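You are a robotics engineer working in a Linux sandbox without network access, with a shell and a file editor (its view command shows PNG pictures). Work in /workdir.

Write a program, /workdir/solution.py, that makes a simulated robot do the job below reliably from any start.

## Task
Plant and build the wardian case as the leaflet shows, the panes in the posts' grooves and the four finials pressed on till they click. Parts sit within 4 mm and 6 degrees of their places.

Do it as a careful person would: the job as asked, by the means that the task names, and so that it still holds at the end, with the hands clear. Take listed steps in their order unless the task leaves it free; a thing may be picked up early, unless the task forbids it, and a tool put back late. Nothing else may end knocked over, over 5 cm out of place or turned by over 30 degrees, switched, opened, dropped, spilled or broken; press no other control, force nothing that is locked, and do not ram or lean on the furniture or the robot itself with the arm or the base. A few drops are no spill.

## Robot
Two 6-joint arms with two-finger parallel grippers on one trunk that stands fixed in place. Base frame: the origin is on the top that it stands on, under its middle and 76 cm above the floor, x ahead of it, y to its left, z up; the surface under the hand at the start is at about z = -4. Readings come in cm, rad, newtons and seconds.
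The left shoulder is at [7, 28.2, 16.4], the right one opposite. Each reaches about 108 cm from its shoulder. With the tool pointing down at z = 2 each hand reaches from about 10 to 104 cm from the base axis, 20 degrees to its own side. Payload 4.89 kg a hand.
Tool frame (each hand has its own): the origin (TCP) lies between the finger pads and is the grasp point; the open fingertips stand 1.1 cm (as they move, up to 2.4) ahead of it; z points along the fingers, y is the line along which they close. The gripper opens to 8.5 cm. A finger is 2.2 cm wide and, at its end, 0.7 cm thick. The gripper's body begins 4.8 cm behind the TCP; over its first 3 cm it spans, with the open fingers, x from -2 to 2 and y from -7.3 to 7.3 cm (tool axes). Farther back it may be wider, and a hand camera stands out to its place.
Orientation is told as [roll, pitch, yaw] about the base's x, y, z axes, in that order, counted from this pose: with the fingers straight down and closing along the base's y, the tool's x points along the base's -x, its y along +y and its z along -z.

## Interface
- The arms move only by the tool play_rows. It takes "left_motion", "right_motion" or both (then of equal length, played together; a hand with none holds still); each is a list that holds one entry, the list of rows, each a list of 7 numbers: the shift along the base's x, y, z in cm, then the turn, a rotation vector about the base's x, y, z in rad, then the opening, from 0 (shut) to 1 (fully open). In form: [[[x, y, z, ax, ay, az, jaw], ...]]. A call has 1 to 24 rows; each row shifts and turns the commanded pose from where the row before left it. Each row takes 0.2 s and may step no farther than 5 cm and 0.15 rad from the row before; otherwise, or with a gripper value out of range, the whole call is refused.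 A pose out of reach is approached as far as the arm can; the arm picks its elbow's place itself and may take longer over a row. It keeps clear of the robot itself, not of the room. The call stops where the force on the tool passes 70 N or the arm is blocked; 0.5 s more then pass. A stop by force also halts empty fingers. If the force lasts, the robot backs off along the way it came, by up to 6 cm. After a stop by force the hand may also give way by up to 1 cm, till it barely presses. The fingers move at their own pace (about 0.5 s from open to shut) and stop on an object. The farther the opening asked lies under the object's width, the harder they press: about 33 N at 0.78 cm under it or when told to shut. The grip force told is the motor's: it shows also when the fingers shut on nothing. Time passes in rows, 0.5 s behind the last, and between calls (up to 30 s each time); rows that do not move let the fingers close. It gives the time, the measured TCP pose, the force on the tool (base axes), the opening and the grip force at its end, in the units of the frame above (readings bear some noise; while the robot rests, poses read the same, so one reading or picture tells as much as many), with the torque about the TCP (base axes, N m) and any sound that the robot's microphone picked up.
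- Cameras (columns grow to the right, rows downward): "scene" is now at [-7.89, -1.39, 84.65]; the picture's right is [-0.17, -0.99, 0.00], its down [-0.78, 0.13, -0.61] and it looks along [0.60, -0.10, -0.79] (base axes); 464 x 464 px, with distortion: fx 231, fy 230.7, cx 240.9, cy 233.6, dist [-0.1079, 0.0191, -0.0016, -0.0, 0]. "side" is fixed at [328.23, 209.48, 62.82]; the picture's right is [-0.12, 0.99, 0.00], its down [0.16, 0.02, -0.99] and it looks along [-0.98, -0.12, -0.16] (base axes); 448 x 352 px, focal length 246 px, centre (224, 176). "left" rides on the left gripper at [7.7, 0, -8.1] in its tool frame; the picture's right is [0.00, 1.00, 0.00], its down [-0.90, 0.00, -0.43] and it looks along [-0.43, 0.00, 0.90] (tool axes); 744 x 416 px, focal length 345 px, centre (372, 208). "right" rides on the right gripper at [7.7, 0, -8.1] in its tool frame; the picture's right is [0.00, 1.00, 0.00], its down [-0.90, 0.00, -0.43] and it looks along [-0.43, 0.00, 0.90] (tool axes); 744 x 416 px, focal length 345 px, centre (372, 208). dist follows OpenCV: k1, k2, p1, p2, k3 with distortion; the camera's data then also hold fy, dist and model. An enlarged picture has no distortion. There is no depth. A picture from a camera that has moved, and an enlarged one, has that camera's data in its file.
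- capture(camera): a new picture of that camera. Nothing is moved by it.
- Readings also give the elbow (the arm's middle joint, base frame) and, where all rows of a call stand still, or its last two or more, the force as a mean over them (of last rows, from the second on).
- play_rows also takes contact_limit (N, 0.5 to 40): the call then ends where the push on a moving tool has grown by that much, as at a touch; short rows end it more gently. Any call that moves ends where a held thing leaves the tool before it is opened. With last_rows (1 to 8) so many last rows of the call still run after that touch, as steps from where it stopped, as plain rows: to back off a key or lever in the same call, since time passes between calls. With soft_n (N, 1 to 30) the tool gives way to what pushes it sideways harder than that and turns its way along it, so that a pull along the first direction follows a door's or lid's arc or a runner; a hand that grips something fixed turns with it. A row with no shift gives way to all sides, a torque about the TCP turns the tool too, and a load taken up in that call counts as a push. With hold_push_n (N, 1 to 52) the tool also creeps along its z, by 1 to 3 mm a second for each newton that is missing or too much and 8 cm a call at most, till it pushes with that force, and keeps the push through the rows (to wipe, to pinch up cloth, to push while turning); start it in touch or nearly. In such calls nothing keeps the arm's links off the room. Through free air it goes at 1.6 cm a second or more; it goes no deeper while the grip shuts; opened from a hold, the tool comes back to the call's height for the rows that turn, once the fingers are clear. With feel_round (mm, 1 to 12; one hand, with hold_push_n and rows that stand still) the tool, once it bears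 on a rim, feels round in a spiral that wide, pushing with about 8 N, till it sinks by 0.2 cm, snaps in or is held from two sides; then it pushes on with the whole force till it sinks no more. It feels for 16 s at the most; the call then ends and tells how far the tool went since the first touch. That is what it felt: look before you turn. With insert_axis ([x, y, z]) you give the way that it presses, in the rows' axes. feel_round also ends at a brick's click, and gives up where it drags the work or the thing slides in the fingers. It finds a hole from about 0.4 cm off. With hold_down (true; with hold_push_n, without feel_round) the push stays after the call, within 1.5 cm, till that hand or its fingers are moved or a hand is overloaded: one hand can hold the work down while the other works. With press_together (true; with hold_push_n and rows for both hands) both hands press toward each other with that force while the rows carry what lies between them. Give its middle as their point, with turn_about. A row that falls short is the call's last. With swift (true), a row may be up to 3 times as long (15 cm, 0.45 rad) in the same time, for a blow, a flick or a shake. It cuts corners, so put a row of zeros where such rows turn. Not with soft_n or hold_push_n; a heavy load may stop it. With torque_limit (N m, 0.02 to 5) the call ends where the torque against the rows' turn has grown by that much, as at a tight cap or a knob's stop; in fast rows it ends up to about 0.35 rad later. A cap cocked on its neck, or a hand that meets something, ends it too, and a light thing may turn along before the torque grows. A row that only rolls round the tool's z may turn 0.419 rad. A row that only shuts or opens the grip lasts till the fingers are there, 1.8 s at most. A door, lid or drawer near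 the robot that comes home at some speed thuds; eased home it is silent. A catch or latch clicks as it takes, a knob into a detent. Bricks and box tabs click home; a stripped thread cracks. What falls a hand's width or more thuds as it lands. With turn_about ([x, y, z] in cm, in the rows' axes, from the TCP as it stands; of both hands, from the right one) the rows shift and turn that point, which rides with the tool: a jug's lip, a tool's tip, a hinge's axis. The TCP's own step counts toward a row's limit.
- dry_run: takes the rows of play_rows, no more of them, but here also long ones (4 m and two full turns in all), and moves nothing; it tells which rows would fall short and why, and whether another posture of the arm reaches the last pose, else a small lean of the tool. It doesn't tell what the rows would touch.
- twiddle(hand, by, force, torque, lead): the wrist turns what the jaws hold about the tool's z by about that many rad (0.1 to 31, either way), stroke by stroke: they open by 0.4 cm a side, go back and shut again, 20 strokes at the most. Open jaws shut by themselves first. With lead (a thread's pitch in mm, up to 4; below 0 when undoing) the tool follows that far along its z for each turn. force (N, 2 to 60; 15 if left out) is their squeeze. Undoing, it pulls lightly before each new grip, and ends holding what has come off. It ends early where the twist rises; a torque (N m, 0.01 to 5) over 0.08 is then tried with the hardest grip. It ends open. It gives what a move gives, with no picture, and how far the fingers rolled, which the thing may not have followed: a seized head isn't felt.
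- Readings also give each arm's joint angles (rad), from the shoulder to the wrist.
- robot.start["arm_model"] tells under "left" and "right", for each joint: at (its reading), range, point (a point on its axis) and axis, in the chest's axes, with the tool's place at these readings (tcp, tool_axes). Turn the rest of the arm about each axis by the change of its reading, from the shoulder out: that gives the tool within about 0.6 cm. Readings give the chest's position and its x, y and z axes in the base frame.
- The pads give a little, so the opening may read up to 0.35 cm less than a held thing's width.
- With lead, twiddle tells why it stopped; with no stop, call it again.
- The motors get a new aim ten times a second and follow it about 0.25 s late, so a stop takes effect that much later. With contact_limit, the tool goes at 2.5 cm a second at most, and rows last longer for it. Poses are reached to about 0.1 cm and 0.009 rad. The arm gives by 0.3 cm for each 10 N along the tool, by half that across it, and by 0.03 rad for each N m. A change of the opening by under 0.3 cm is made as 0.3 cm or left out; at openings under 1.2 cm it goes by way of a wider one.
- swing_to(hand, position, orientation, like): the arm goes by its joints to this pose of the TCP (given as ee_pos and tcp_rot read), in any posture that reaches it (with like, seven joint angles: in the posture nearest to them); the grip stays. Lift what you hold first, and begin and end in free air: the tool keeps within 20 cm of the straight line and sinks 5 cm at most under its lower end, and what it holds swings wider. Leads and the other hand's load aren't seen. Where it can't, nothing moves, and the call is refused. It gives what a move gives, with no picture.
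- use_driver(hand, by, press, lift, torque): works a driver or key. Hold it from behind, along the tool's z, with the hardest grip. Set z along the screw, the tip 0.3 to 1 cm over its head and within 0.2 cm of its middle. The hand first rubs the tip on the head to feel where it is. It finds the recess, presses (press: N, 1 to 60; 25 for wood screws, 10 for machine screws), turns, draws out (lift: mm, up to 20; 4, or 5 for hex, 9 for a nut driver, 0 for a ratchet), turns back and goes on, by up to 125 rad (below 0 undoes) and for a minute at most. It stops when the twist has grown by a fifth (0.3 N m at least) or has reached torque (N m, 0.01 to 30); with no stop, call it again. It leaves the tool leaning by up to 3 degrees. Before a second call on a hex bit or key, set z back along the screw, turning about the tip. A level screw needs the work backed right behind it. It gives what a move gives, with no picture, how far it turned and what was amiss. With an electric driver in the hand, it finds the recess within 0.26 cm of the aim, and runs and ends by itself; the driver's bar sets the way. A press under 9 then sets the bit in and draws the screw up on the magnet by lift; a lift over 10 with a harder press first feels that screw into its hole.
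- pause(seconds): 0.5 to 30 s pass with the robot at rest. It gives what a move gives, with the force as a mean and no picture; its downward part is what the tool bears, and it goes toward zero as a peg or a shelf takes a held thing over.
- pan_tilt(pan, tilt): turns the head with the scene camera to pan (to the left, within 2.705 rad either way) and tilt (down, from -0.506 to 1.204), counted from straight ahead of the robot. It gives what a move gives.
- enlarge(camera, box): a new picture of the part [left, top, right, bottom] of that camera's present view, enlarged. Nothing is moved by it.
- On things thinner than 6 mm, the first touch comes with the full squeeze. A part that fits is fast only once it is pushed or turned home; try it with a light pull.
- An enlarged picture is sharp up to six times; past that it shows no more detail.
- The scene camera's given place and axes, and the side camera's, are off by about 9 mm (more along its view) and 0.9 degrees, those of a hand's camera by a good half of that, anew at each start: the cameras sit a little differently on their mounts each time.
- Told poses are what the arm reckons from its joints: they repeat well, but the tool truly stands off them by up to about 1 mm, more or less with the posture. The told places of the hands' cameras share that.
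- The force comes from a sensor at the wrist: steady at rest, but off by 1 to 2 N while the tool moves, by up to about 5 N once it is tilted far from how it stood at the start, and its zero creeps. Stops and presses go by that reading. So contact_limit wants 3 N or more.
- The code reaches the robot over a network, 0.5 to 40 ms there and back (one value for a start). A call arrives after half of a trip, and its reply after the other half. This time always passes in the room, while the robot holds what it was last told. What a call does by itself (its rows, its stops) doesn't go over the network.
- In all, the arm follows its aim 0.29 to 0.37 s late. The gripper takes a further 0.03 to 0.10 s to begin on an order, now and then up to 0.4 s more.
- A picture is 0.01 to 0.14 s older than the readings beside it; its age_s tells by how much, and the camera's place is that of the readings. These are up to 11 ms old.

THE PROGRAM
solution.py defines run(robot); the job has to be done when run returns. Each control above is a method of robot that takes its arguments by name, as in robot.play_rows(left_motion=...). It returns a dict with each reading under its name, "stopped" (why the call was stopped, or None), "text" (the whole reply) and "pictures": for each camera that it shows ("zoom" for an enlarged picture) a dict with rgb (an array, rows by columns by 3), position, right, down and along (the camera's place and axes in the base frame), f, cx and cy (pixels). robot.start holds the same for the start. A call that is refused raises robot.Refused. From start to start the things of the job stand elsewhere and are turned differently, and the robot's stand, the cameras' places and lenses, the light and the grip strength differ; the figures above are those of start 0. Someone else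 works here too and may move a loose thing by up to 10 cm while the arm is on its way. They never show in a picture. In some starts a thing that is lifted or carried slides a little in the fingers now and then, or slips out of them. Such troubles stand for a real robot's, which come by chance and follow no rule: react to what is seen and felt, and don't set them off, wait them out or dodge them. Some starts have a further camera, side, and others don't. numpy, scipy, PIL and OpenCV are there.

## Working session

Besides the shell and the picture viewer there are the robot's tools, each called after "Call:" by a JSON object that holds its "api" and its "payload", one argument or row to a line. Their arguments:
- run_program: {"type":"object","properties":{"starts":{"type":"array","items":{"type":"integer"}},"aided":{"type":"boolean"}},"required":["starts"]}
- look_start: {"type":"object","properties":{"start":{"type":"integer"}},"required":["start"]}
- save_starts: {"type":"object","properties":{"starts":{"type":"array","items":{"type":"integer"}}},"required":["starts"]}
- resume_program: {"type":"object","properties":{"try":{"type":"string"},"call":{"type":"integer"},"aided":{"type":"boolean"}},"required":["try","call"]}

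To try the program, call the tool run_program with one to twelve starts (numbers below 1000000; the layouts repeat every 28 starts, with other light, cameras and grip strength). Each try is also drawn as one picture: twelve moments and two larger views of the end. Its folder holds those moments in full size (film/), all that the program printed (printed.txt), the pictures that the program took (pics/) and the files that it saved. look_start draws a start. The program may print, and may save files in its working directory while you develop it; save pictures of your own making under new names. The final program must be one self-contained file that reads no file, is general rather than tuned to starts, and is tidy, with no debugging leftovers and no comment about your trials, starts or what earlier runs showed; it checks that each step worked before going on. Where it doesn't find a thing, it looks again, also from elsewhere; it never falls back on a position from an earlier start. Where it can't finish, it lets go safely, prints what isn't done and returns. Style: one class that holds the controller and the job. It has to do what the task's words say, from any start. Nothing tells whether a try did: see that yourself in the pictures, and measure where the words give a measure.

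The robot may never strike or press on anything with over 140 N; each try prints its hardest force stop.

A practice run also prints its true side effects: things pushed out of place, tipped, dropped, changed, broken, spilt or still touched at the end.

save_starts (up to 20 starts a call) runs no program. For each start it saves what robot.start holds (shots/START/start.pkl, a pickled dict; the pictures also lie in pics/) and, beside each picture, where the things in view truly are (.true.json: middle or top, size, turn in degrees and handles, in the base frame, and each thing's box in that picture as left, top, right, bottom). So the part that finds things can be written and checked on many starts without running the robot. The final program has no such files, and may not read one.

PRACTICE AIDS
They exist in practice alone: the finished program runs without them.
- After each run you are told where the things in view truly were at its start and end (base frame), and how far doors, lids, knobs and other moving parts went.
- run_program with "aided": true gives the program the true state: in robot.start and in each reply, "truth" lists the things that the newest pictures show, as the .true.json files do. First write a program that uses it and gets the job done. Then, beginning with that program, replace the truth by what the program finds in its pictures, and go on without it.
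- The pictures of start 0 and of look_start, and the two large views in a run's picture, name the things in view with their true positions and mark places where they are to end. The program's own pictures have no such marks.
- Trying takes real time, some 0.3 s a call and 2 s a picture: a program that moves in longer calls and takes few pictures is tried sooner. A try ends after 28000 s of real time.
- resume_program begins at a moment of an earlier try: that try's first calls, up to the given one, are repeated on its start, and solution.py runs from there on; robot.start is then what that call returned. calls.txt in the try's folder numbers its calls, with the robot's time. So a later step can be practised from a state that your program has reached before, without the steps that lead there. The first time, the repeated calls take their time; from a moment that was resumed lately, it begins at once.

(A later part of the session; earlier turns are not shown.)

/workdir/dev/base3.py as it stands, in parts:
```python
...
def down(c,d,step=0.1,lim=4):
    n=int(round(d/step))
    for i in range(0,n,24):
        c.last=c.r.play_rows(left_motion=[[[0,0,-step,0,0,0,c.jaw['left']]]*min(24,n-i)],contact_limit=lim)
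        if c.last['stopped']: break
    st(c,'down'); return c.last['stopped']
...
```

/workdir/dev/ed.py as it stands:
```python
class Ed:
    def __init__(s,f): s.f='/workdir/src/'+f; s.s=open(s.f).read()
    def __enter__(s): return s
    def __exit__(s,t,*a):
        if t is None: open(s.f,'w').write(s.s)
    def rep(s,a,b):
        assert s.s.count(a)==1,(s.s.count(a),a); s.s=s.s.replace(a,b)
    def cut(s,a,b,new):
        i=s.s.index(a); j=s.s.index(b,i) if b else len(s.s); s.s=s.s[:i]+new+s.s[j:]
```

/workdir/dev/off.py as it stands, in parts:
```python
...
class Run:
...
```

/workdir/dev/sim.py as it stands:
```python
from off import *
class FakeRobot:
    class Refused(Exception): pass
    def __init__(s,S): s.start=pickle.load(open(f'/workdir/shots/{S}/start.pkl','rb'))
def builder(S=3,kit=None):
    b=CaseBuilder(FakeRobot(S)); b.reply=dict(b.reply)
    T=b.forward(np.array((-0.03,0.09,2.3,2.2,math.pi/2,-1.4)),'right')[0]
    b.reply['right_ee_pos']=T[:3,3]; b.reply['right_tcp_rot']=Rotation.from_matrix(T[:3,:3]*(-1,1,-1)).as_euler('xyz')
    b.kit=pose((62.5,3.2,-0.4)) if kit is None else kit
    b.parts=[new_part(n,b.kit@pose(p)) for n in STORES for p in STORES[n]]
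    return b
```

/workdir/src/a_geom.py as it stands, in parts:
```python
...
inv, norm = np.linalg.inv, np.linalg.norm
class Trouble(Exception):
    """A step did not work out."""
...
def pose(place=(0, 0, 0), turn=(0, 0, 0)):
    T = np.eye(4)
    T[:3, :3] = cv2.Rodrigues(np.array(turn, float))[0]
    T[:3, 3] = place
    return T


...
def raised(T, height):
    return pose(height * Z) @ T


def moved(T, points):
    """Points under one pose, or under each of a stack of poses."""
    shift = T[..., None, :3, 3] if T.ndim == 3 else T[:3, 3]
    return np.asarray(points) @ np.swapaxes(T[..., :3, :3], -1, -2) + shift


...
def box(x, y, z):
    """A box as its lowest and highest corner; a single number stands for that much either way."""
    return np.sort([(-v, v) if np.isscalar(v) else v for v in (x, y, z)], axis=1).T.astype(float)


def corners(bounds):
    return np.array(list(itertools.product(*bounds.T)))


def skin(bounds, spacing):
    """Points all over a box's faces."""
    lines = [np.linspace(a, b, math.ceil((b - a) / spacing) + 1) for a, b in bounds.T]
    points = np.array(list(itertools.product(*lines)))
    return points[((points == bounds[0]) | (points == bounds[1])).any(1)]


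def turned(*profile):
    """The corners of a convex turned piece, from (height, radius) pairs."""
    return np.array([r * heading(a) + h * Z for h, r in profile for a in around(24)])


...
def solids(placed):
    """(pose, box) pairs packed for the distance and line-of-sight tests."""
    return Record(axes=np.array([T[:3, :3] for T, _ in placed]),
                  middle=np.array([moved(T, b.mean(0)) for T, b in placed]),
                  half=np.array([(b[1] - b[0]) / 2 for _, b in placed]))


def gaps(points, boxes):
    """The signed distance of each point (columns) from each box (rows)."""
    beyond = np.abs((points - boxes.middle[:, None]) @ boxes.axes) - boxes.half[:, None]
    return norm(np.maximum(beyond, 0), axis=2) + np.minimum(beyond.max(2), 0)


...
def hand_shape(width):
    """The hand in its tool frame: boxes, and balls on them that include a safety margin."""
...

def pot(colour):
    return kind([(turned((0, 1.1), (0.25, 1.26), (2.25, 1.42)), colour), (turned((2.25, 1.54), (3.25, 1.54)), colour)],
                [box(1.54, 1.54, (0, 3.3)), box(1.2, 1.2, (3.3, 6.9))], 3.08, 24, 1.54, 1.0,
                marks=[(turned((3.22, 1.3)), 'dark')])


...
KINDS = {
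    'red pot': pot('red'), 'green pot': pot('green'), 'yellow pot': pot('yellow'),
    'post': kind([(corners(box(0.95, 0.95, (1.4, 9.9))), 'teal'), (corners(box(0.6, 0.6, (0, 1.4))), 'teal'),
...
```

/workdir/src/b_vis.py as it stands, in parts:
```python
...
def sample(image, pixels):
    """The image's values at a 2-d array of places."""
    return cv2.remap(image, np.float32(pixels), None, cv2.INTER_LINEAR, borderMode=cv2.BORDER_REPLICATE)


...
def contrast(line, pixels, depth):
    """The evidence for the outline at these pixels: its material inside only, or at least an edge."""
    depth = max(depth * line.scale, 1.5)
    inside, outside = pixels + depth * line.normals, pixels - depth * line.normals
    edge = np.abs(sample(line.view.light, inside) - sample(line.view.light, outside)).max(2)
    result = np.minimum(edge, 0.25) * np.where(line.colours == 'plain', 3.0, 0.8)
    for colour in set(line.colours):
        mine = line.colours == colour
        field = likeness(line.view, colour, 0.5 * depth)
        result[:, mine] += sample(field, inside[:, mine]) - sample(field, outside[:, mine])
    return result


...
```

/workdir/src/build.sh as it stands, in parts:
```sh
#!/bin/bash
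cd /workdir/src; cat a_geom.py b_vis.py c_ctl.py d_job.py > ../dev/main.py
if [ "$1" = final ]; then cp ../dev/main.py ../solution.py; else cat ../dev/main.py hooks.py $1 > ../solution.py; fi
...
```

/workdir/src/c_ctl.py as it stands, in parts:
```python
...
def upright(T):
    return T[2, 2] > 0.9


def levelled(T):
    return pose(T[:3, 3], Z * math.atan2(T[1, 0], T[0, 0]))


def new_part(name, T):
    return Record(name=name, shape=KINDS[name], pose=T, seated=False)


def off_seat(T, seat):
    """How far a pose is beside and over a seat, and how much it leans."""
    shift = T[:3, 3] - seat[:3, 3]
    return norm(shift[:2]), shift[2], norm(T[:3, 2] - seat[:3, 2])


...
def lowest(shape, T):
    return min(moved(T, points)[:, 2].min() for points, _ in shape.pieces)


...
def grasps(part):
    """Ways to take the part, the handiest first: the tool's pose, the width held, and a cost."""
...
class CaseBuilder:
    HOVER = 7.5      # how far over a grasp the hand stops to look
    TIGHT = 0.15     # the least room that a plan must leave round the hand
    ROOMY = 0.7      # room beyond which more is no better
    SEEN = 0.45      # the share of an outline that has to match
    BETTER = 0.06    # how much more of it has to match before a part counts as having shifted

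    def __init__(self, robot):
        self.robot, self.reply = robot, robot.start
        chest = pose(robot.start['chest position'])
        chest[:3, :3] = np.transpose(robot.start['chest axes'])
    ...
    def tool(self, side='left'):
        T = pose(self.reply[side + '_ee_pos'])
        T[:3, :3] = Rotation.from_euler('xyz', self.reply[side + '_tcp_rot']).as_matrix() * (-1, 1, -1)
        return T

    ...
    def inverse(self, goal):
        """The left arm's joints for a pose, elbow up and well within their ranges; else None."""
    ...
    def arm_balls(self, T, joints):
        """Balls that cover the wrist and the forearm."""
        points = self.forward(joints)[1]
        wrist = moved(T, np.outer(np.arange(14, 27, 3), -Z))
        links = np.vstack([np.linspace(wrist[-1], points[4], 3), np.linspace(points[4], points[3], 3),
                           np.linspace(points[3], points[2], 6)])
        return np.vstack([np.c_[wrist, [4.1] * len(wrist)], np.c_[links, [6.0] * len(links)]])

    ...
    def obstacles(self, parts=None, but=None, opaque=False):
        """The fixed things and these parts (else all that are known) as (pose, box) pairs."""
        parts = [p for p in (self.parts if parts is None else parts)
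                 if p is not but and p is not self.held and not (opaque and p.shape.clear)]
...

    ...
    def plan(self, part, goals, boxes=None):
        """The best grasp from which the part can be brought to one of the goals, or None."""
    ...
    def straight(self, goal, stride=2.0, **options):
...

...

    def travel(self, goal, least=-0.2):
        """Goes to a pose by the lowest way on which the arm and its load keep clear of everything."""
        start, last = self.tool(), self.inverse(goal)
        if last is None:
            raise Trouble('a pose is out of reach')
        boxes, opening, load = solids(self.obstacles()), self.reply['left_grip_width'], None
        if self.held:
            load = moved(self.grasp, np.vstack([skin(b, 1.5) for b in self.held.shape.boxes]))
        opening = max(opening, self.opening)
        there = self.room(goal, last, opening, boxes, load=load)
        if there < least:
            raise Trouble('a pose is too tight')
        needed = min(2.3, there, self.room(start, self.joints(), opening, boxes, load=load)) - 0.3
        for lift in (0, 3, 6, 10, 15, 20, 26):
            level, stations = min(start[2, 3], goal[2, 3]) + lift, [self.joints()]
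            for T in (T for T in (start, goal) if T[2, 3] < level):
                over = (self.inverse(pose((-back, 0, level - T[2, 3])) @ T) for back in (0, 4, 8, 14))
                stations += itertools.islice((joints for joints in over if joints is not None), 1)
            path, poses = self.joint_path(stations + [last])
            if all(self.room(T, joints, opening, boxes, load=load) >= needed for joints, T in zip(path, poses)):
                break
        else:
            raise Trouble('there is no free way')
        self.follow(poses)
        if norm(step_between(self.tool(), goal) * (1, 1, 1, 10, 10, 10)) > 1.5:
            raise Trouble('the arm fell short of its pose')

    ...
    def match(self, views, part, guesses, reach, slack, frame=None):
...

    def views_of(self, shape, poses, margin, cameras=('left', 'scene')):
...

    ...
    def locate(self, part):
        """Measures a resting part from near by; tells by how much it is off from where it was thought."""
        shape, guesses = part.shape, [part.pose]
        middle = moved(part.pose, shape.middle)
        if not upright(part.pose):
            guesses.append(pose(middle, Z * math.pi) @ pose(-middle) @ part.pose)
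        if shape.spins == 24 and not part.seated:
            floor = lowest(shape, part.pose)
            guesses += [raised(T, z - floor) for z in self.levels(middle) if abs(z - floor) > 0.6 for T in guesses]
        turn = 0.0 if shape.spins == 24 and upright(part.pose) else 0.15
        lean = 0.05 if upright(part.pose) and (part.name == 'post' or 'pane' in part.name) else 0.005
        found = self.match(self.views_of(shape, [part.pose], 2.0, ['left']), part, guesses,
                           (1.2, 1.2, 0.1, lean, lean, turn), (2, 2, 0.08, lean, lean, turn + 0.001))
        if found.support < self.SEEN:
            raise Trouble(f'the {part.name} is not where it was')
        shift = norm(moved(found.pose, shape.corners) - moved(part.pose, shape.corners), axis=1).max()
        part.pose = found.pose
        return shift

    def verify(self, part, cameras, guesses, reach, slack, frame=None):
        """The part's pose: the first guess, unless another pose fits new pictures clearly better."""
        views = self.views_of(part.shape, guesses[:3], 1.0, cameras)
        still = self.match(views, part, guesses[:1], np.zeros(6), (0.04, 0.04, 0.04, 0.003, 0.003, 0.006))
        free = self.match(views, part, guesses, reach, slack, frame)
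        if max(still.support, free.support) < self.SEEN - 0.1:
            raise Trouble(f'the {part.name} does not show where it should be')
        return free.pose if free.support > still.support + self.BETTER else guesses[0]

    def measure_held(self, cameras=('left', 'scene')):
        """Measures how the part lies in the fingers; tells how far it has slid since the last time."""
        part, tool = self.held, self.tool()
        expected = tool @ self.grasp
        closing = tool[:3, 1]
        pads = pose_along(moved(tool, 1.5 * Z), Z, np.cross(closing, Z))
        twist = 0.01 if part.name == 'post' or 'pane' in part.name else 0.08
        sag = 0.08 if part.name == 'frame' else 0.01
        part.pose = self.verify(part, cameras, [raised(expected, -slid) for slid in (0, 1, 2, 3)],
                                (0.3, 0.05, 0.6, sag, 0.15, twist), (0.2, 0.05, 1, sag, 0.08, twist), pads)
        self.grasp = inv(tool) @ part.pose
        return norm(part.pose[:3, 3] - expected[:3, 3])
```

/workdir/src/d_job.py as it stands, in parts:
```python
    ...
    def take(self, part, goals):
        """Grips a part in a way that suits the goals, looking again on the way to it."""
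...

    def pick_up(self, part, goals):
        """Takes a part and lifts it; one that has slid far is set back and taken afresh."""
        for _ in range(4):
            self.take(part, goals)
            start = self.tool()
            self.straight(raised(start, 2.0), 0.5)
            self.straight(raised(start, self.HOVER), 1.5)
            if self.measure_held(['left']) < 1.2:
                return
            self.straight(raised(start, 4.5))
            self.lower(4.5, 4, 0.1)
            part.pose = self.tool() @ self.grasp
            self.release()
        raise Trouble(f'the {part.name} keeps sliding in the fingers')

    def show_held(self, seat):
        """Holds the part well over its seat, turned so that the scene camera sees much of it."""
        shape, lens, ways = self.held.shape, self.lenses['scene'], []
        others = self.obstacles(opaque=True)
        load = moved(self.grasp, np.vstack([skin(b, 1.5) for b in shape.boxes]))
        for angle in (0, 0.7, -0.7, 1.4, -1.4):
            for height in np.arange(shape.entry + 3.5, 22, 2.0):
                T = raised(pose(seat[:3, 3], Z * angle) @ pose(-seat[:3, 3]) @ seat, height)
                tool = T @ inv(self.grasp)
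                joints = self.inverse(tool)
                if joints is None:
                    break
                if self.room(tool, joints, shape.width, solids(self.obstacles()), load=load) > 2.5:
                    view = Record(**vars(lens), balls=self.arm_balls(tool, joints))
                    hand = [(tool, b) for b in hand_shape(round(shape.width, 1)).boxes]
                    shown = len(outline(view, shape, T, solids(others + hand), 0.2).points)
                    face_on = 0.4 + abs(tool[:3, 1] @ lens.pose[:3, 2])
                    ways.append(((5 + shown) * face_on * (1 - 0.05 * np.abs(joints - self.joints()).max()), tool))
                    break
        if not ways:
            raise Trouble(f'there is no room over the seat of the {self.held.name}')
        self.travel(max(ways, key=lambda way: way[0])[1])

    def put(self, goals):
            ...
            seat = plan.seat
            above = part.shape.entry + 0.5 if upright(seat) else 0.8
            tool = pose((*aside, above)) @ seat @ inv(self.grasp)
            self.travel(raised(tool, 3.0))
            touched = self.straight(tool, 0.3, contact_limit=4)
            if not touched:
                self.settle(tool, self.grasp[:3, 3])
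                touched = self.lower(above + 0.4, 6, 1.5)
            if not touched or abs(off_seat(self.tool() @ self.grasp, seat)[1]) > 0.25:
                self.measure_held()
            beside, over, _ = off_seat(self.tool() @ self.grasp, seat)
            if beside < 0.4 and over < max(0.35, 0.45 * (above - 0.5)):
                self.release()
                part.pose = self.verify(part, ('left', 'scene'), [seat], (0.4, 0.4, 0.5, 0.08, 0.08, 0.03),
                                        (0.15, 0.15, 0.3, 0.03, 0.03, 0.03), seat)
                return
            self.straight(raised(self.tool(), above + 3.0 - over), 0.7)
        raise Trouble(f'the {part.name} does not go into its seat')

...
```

View /tmp/a.png

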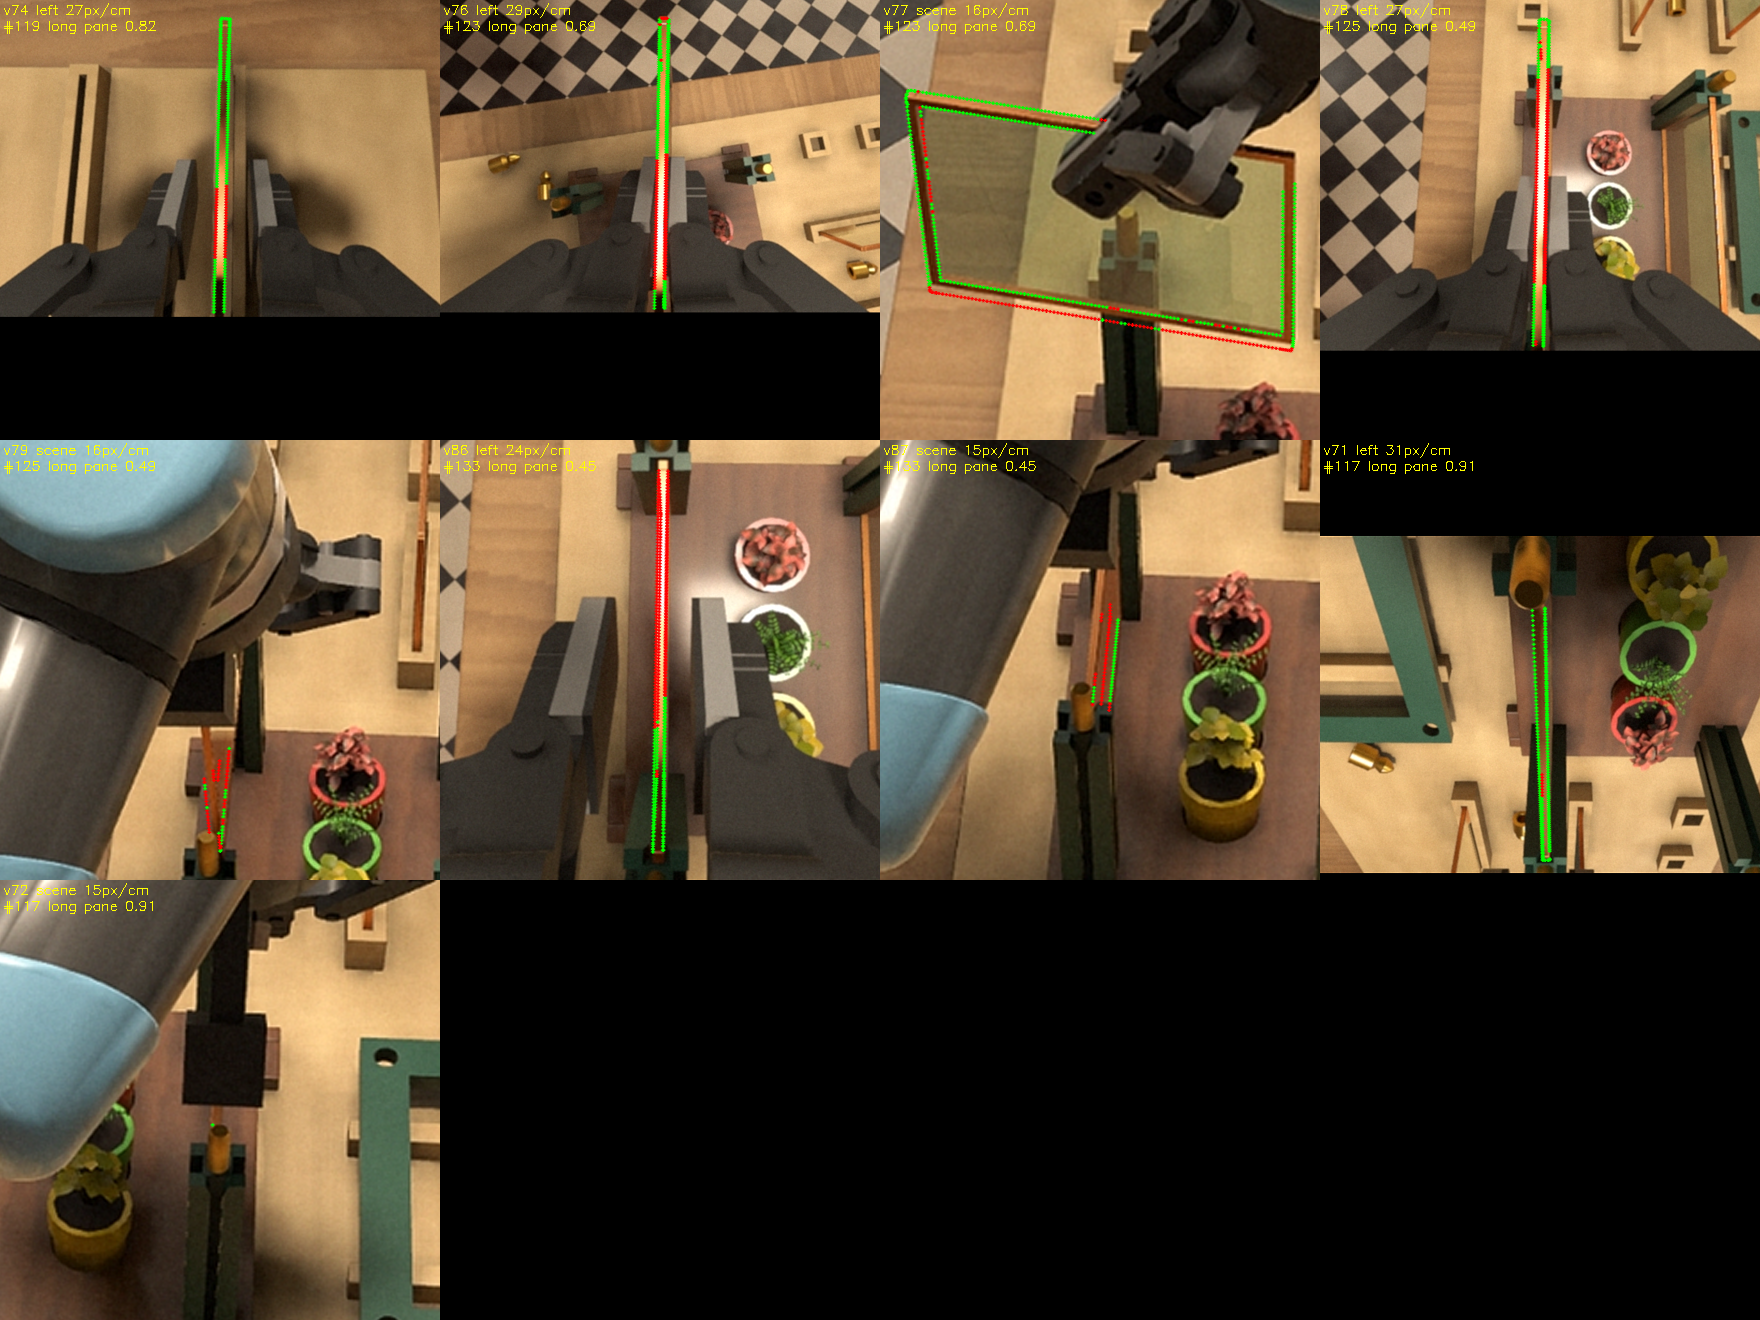

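```bash
cd /workdir/dev && python3 - <<'E'
from ed import Ed
with Ed('a_geom.py') as e:
    e.rep("def pot(colour):","def pot(colour, height):")
    e.rep("box(1.2, 1.2, (3.3, 6.9))]","box(1.2, 1.2, (3.3, height))]")
    e.rep("'red pot': pot('red'), 'green pot': pot('green'), 'yellow pot': pot('yellow'),","'red pot': pot('red', 6.0), 'green pot': pot('green', 6.8), 'yellow pot': pot('yellow', 6.1),")
with Ed('b_vis.py') as e:
    e.rep("result[:, mine] += sample(field, inside[:, mine]) - sample(field, outside[:, mine])","rise = sample(field, inside[:, mine]) - sample(field, outside[:, mine])\n        result[:, mine] += np.maximum(rise, 0.2 * rise)")
with Ed('c_ctl.py') as e:
    e.cut("        turn = 0.0 if shape.spins == 24","    def verify(",'''        reach, slack = (1.2, 1.2, 0, 0, 0, 0.15), (2, 2, 0.05, 0.003, 0.003, 0.15)
        if upright(part.pose) and shape.spins == 24:
            reach = (1.2, 1.2, 0, 0, 0, 0)
        elif upright(part.pose) and part.name == 'post':
            reach, slack = (0.3, 0.3, 0, 0.1, 0.1, 0), (0.2, 0.2, 0.05, 0.05, 0.05, 0.03)
        elif 'pane' in part.name:
            reach, slack = (0, 0.3, 0, 0.05, 0, 0.02), (0.03, 0.2, 0.03, 0.02, 0.003, 0.02)
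        frame = levelled(part.pose) if upright(part.pose) else None
        found = self.match(self.views_of(shape, [part.pose], 2.0, ['left']), part, guesses, reach, slack,
                           frame if len(guesses) == 1 else None)
        if found.support < self.SEEN:
            raise Trouble(f'the {part.name} is not where it was')
        before, part.pose = part.pose, found.pose
        if upright(part.pose):      # the fingers will set it straight about the place where they grip
            grip = 0.65 * shape.corners[:, 2].max() * Z
            part.pose = levelled(part.pose @ pose(grip)) @ pose(-grip)
        return norm(moved(part.pose, shape.corners) - moved(before, shape.corners), axis=1).max()

''')
    e.rep('''    def verify(self, part, cameras, guesses, reach, slack, frame=None):''','''    def verify(self, part, guesses, reach, slack, frame):''')
    e.rep("guesses[:3], 1.0, cameras)","guesses[:3], 1.0)")
    e.rep("(0.04, 0.04, 0.04, 0.003, 0.003, 0.006))","(0.04, 0.04, 0.04, 0.005, 0.005, 0.008))")
    e.rep("< self.SEEN - 0.1:\n            raise Trouble(f'the {part.name} does not show where","< self.SEEN - 0.15:\n            raise Trouble(f'the {part.name} does not show where")
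    e.rep('''    def measure_held(self, cameras=('left', 'scene')):
        """Measures how the part lies in the fingers; tells how far it has slid since the last time."""''','''    def measure_held(self):
        """Measures how the part lies in the fingers, in which it may have slid down or turned."""''')
    e.rep("self.verify(part, cameras, [raised","self.verify(part, [raised")
    e.rep("        return norm(part.pose[:3, 3] - expected[:3, 3])\n","")
    e.rep("for slid in (0, 1, 2, 3)]","for slid in (0, 1, 2, 3, 4)]")
    e.rep('''    def travel(self, goal, least=-0.2):''','''    def load(self, slid=0.0):
        """Points on the held part in the tool frame, also where it would be had it slid down."""
        points = moved(self.grasp, np.vstack([skin(b, 1.5) for b in self.held.shape.boxes]))
        return np.vstack([points, points - slid * self.tool()[2, :3]])

    def travel(self, goal, least=-0.2, slid=0.0):''')
    e.rep('''        boxes, opening, load = solids(self.obstacles()), self.reply['left_grip_width'], None
        if self.held:
            load = moved(self.grasp, np.vstack([skin(b, 1.5) for b in self.held.shape.boxes]))
        opening = max(opening, self.opening)
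''','''        boxes, load = solids(self.obstacles()), self.load(slid) if self.held else None
        opening = max(self.reply['left_grip_width'], self.opening)
''')
with Ed('d_job.py') as e:
    e.cut("    def pick_up(","    def show_held(",'''    def pick_up(self, part, goals):
        self.take(part, goals)
        start = self.tool()
        self.straight(raised(start, 2.0), 0.5)
        self.straight(raised(start, self.HOVER), 1.5)

''')
    e.rep("        load = moved(self.grasp, np.vstack([skin(b, 1.5) for b in shape.boxes]))\n","        load = self.load(self.SLIDE)\n")
    e.rep("load=load) > 2.5:","load=load) > 1.5:")
    e.rep("self.travel(max(ways, key=lambda way: way[0])[1])","self.travel(max(ways, key=lambda way: way[0])[1], slid=self.SLIDE)")
    e.rep("self.verify(part, ('left', 'scene'), [seat], (0.4, 0.4, 0.5, 0.08, 0.08, 0.03),\n                                        (0.15, 0.15, 0.3, 0.03, 0.03, 0.03), seat)","self.verify(part, [seat], (0.4, 0.4, 0.5, 0.08, 0.08, 0.03),\n                                        (0.1, 0.1, 0.2, 0.02, 0.02, 0.02), seat)")
    e.rep('''            if not touched or abs(off_seat(self.tool() @ self.grasp, seat)[1]) > 0.25:
                self.measure_held()
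''','''            if 'pane' not in part.name and not (touched and abs(off_seat(self.tool() @ self.grasp, seat)[1]) < 0.25):
                self.measure_held()
''')
with Ed('c_ctl.py') as e:
    e.rep("    TIGHT = 0.15 ","    SLIDE = 3.0      # how far a part may have slid down in the fingers before it is measured\n    TIGHT = 0.15 ")
E
../src/build.sh; cat >> sim.py <<'E'
def restore(run,k=0):
    R=Run(run); st=R.log['states'][k]; b=builder(int(run.split('start')[1])%28,st['kit']); b.parts=[]
    b.reply.update(st['reply']); b.grasp=st['grasp']; b.opening=st['opening']
    for n,T,s,h in st['parts']:
        p=new_part(n,T); p.seated=s; b.parts.append(p)
        if h: b.held=p
    return b
def why(b,part,boxes):
    """the room for each way, and which box limits it"""
    floor=lowest(part.shape,part.pose)
    for w in grasps(part):
        j=b.inverse(w.tool)
        if j is None: print('  cost %.2f'%w.cost,w.tool[:3,2],'unreachable'); continue
        balls=hand_shape(round(w.width+.65,1)).balls; B=np.vstack([np.c_[moved(w.tool,balls[:,:3]),balls[:,3]],b.arm_balls(w.tool,j)])
        g=gaps(B[:,:3],boxes)-B[:,3]; tops=boxes.middle[:,2]+(np.abs(boxes.axes[:,2])*boxes.half).sum(1); g[(tops<floor+.25)&(g.min(1)>-.05)]=9
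        i,k=np.unravel_index(g.argmin(),g.shape)
        print('  cost %.2f w %.1f'%(w.cost,w.width),w.tool[:3,2],'room %.2f'%g.min(),'box',boxes.middle[i],boxes.half[i],'ball',balls[k] if k<len(balls) else 'arm')
E
python3 - <<'E'
from sim import *
for run in ('018_start3','018_start4'):
    b=restore(run); b.held=None
    staying=[p for p in b.parts if p.name in('finial','roof')]; case=(b.kit, box(8.1, 6.1, (0, 10)))
    for part in [p for p in staying if p.name=='finial']:
        boxes=solids(b.obstacles([p for p in staying if p is not part])+[case]); pl=b.plan(part,None,boxes)
        print(run,moved(part.pose,1.35*Z),part.pose[:3,2],pl and round(pl.worth,2))
        if not pl: why(b,part,solids(b.obstacles([p for p in b.parts if not p.seated],but=part)))
E
```

```text
018_start3 [54.84 15.83 -3.25] [-0.57 -0.82 -0.  ] 0.48
018_start3 [36.94 15.7  -3.19] [-0.81  0.58 -0.  ] None
  cost -0.29 w 1.5 [ 0.14 -0.1  -0.98] room -0.12 box [62.56 -2.77 -3.4 ] [39.  16.   0.6] ball [-1.1  -2.45  1.88  0.  ]
  cost -0.21 w 1.5 [ 0.28 -0.2  -0.94] room 0.14 box [62.56 -2.77 -3.4 ] [39.  16.   0.6] ball [-0.37 -2.45  1.88  0.  ]
  cost -0.13 w 1.5 [ 0.14 -0.1  -0.98] room -0.12 box [62.56 -2.77 -3.4 ] [39.  16.   0.6] ball [1.1  2.45 1.88 0.  ]
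  cost -0.08 w 1.5 [ 0. -0. -1.] room -0.49 box [62.56 -2.77 -3.4 ] [39.  16.   0.6] ball [-1.1  -2.45  1.88  0.  ]
  cost -0.04 w 1.5 [ 0.28 -0.2  -0.94] room 0.14 box [62.56 -2.77 -3.4 ] [39.  16.   0.6] ball [0.37 2.45 1.88 0.  ]
  cost -0.02 [ 0.41 -0.29 -0.87] unreachable
  cost 0.08 w 1.5 [ 0. -0. -1.] room -0.49 box [62.56 -2.77 -3.4 ] [39.  16.   0.6] ball [1.1  2.45 1.88 0.  ]
  cost 0.09 w 1.5 [-0.28  0.2  -0.94] room -0.52 box [62.56 -2.77 -3.4 ] [39.  16.   0.6] ball [-1.1  -2.45  1.88  0.  ]
  cost 0.14 [ 0.41 -0.29 -0.87] unreachable
  cost 0.26 [-0.28  0.2  -0.94] unreachable
  cost 0.84 w 2.7 [ 0.  0. -1.] room -0.22 box [62.56 -2.77 -3.4 ] [39.  16.   0.6] ball [ 1.1  -3.1   1.79  0.  ]
  cost 0.95 w 2.7 [ 0.12  0.17 -0.98] room -0.23 box [62.56 -2.77 -3.4 ] [39.  16.   0.6] ball [ 1.1  -3.1   1.79  0.  ]
  cost 0.95 w 2.7 [-0.12 -0.17 -0.98] room -0.00 box [62.56 -2.77 -3.4 ] [39.  16.   0.6] ball [ 1.1  -3.1   1.79  0.  ]
  cost 0.96 w 2.7 [ 0.  0. -1.] room -0.22 box [62.56 -2.77 -3.4 ] [39.  16.   0.6] ball [-1.1   3.1   1.79  0.  ]
  cost 1.06 w 2.7 [ 0.12  0.17 -0.98] room -0.23 box [62.56 -2.77 -3.4 ] [39.  16.   0.6] ball [-1.1   3.1   1.79  0.  ]
  cost 1.06 w 2.7 [-0.12 -0.17 -0.98] room -0.00 box [62.56 -2.77 -3.4 ] [39.  16.   0.6] ball [-1.1   3.1   1.79  0.  ]
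018_start3 [ 52.87 -14.14  -2.01] [ 0.49  0.87 -0.  ] 0.96
018_start3 [51.7  12.37 -2.02] [0.23 0.97 0.  ] 0.36
018_start4 [47.64 12.22 -2.01] [0.98 0.2  0.  ] 1.01
018_start4 [51.18  9.46 -1.99] [ 0.06  1.   -0.  ] None
  cost -0.22 w 1.5 [-0.01 -0.17 -0.98] room -0.21 box [54.82  8.85 -2.18] [1.4 1.4 0.6] ball [-0.37 -2.45  1.88  0.  ]
  cost -0.21 w 1.5 [-0.01 -0.17 -0.98] room -0.21 box [54.82  8.85 -2.18] [1.4 1.4 0.6] ball [0.37 2.45 1.88 0.  ]
  cost -0.13 w 1.5 [-0.02 -0.34 -0.94] room -0.21 box [54.82  8.85 -2.18] [1.4 1.4 0.6] ball [-0.37 -2.45  1.88  0.  ]
  cost -0.12 w 1.5 [-0.02 -0.34 -0.94] room -0.21 box [54.82  8.85 -2.18] [1.4 1.4 0.6] ball [0.37 2.45 1.88 0.  ]
  cost -0.01 w 1.5 [-0. -0. -1.] room -0.23 box [54.82  8.85 -2.18] [1.4 1.4 0.6] ball [-1.1  -2.45  1.88  0.  ]
  cost 0.01 w 1.5 [-0. -0. -1.] room -0.23 box [54.82  8.85 -2.18] [1.4 1.4 0.6] ball [1.1  2.45 1.88 0.  ]
  cost 0.06 w 1.5 [-0.03 -0.5  -0.87] room -0.24 box [54.82  8.85 -2.18] [1.4 1.4 0.6] ball [-1.1  -2.45  1.88  0.  ]
  cost 0.07 w 1.5 [-0.03 -0.5  -0.87] room -0.24 box [54.82  8.85 -2.18] [1.4 1.4 0.6] ball [1.1  2.45 1.88 0.  ]
  cost 0.17 w 1.5 [ 0.02  0.34 -0.94] room -0.38 box [55.73  3.12 17.88] [4.   0.15 4.2 ] ball arm
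  cost 0.18 w 1.5 [ 0.02  0.34 -0.94] room -0.38 box [55.73  3.12 17.88] [4.   0.15 4.2 ] ball arm
  cost 0.80 w 2.7 [ 0. -0. -1.] room 0.12 box [55.73  3.12 17.88] [4.   0.15 4.2 ] ball arm
  cost 0.90 w 2.7 [ 0.21 -0.01 -0.98] room 1.01 box [48.37 12.37 -2.01] [0.5 0.5 0.6] ball [1.1  2.4  1.03 0.  ]
  cost 0.90 w 2.7 [-0.21  0.01 -0.98] room -2.04 box [55.73  3.12 17.88] [4.   0.15 4.2 ] ball arm
  cost 1.00 w 2.7 [ 0. -0. -1.] room 0.12 box [55.73  3.12 17.88] [4.   0.15 4.2 ] ball arm
  cost 1.10 w 2.7 [ 0.21 -0.01 -0.98] room 0.63 box [55.73  3.12 17.88] [4.   0.15 4.2 ] ball [  8.35   3.   -11.4    0.5 ]
  cost 1.10 w 2.7 [-0.21  0.01 -0.98] room -2.04 box [55.73  3.12 17.88] [4.   0.15 4.2 ] ball arm
018_start4 [ 72.84 -12.65  -2.02] [ 0.63  0.78 -0.  ] 0.98
018_start4 [80.26 -3.49 -2.04] [ 1.   -0.04  0.  ] 0.12
```

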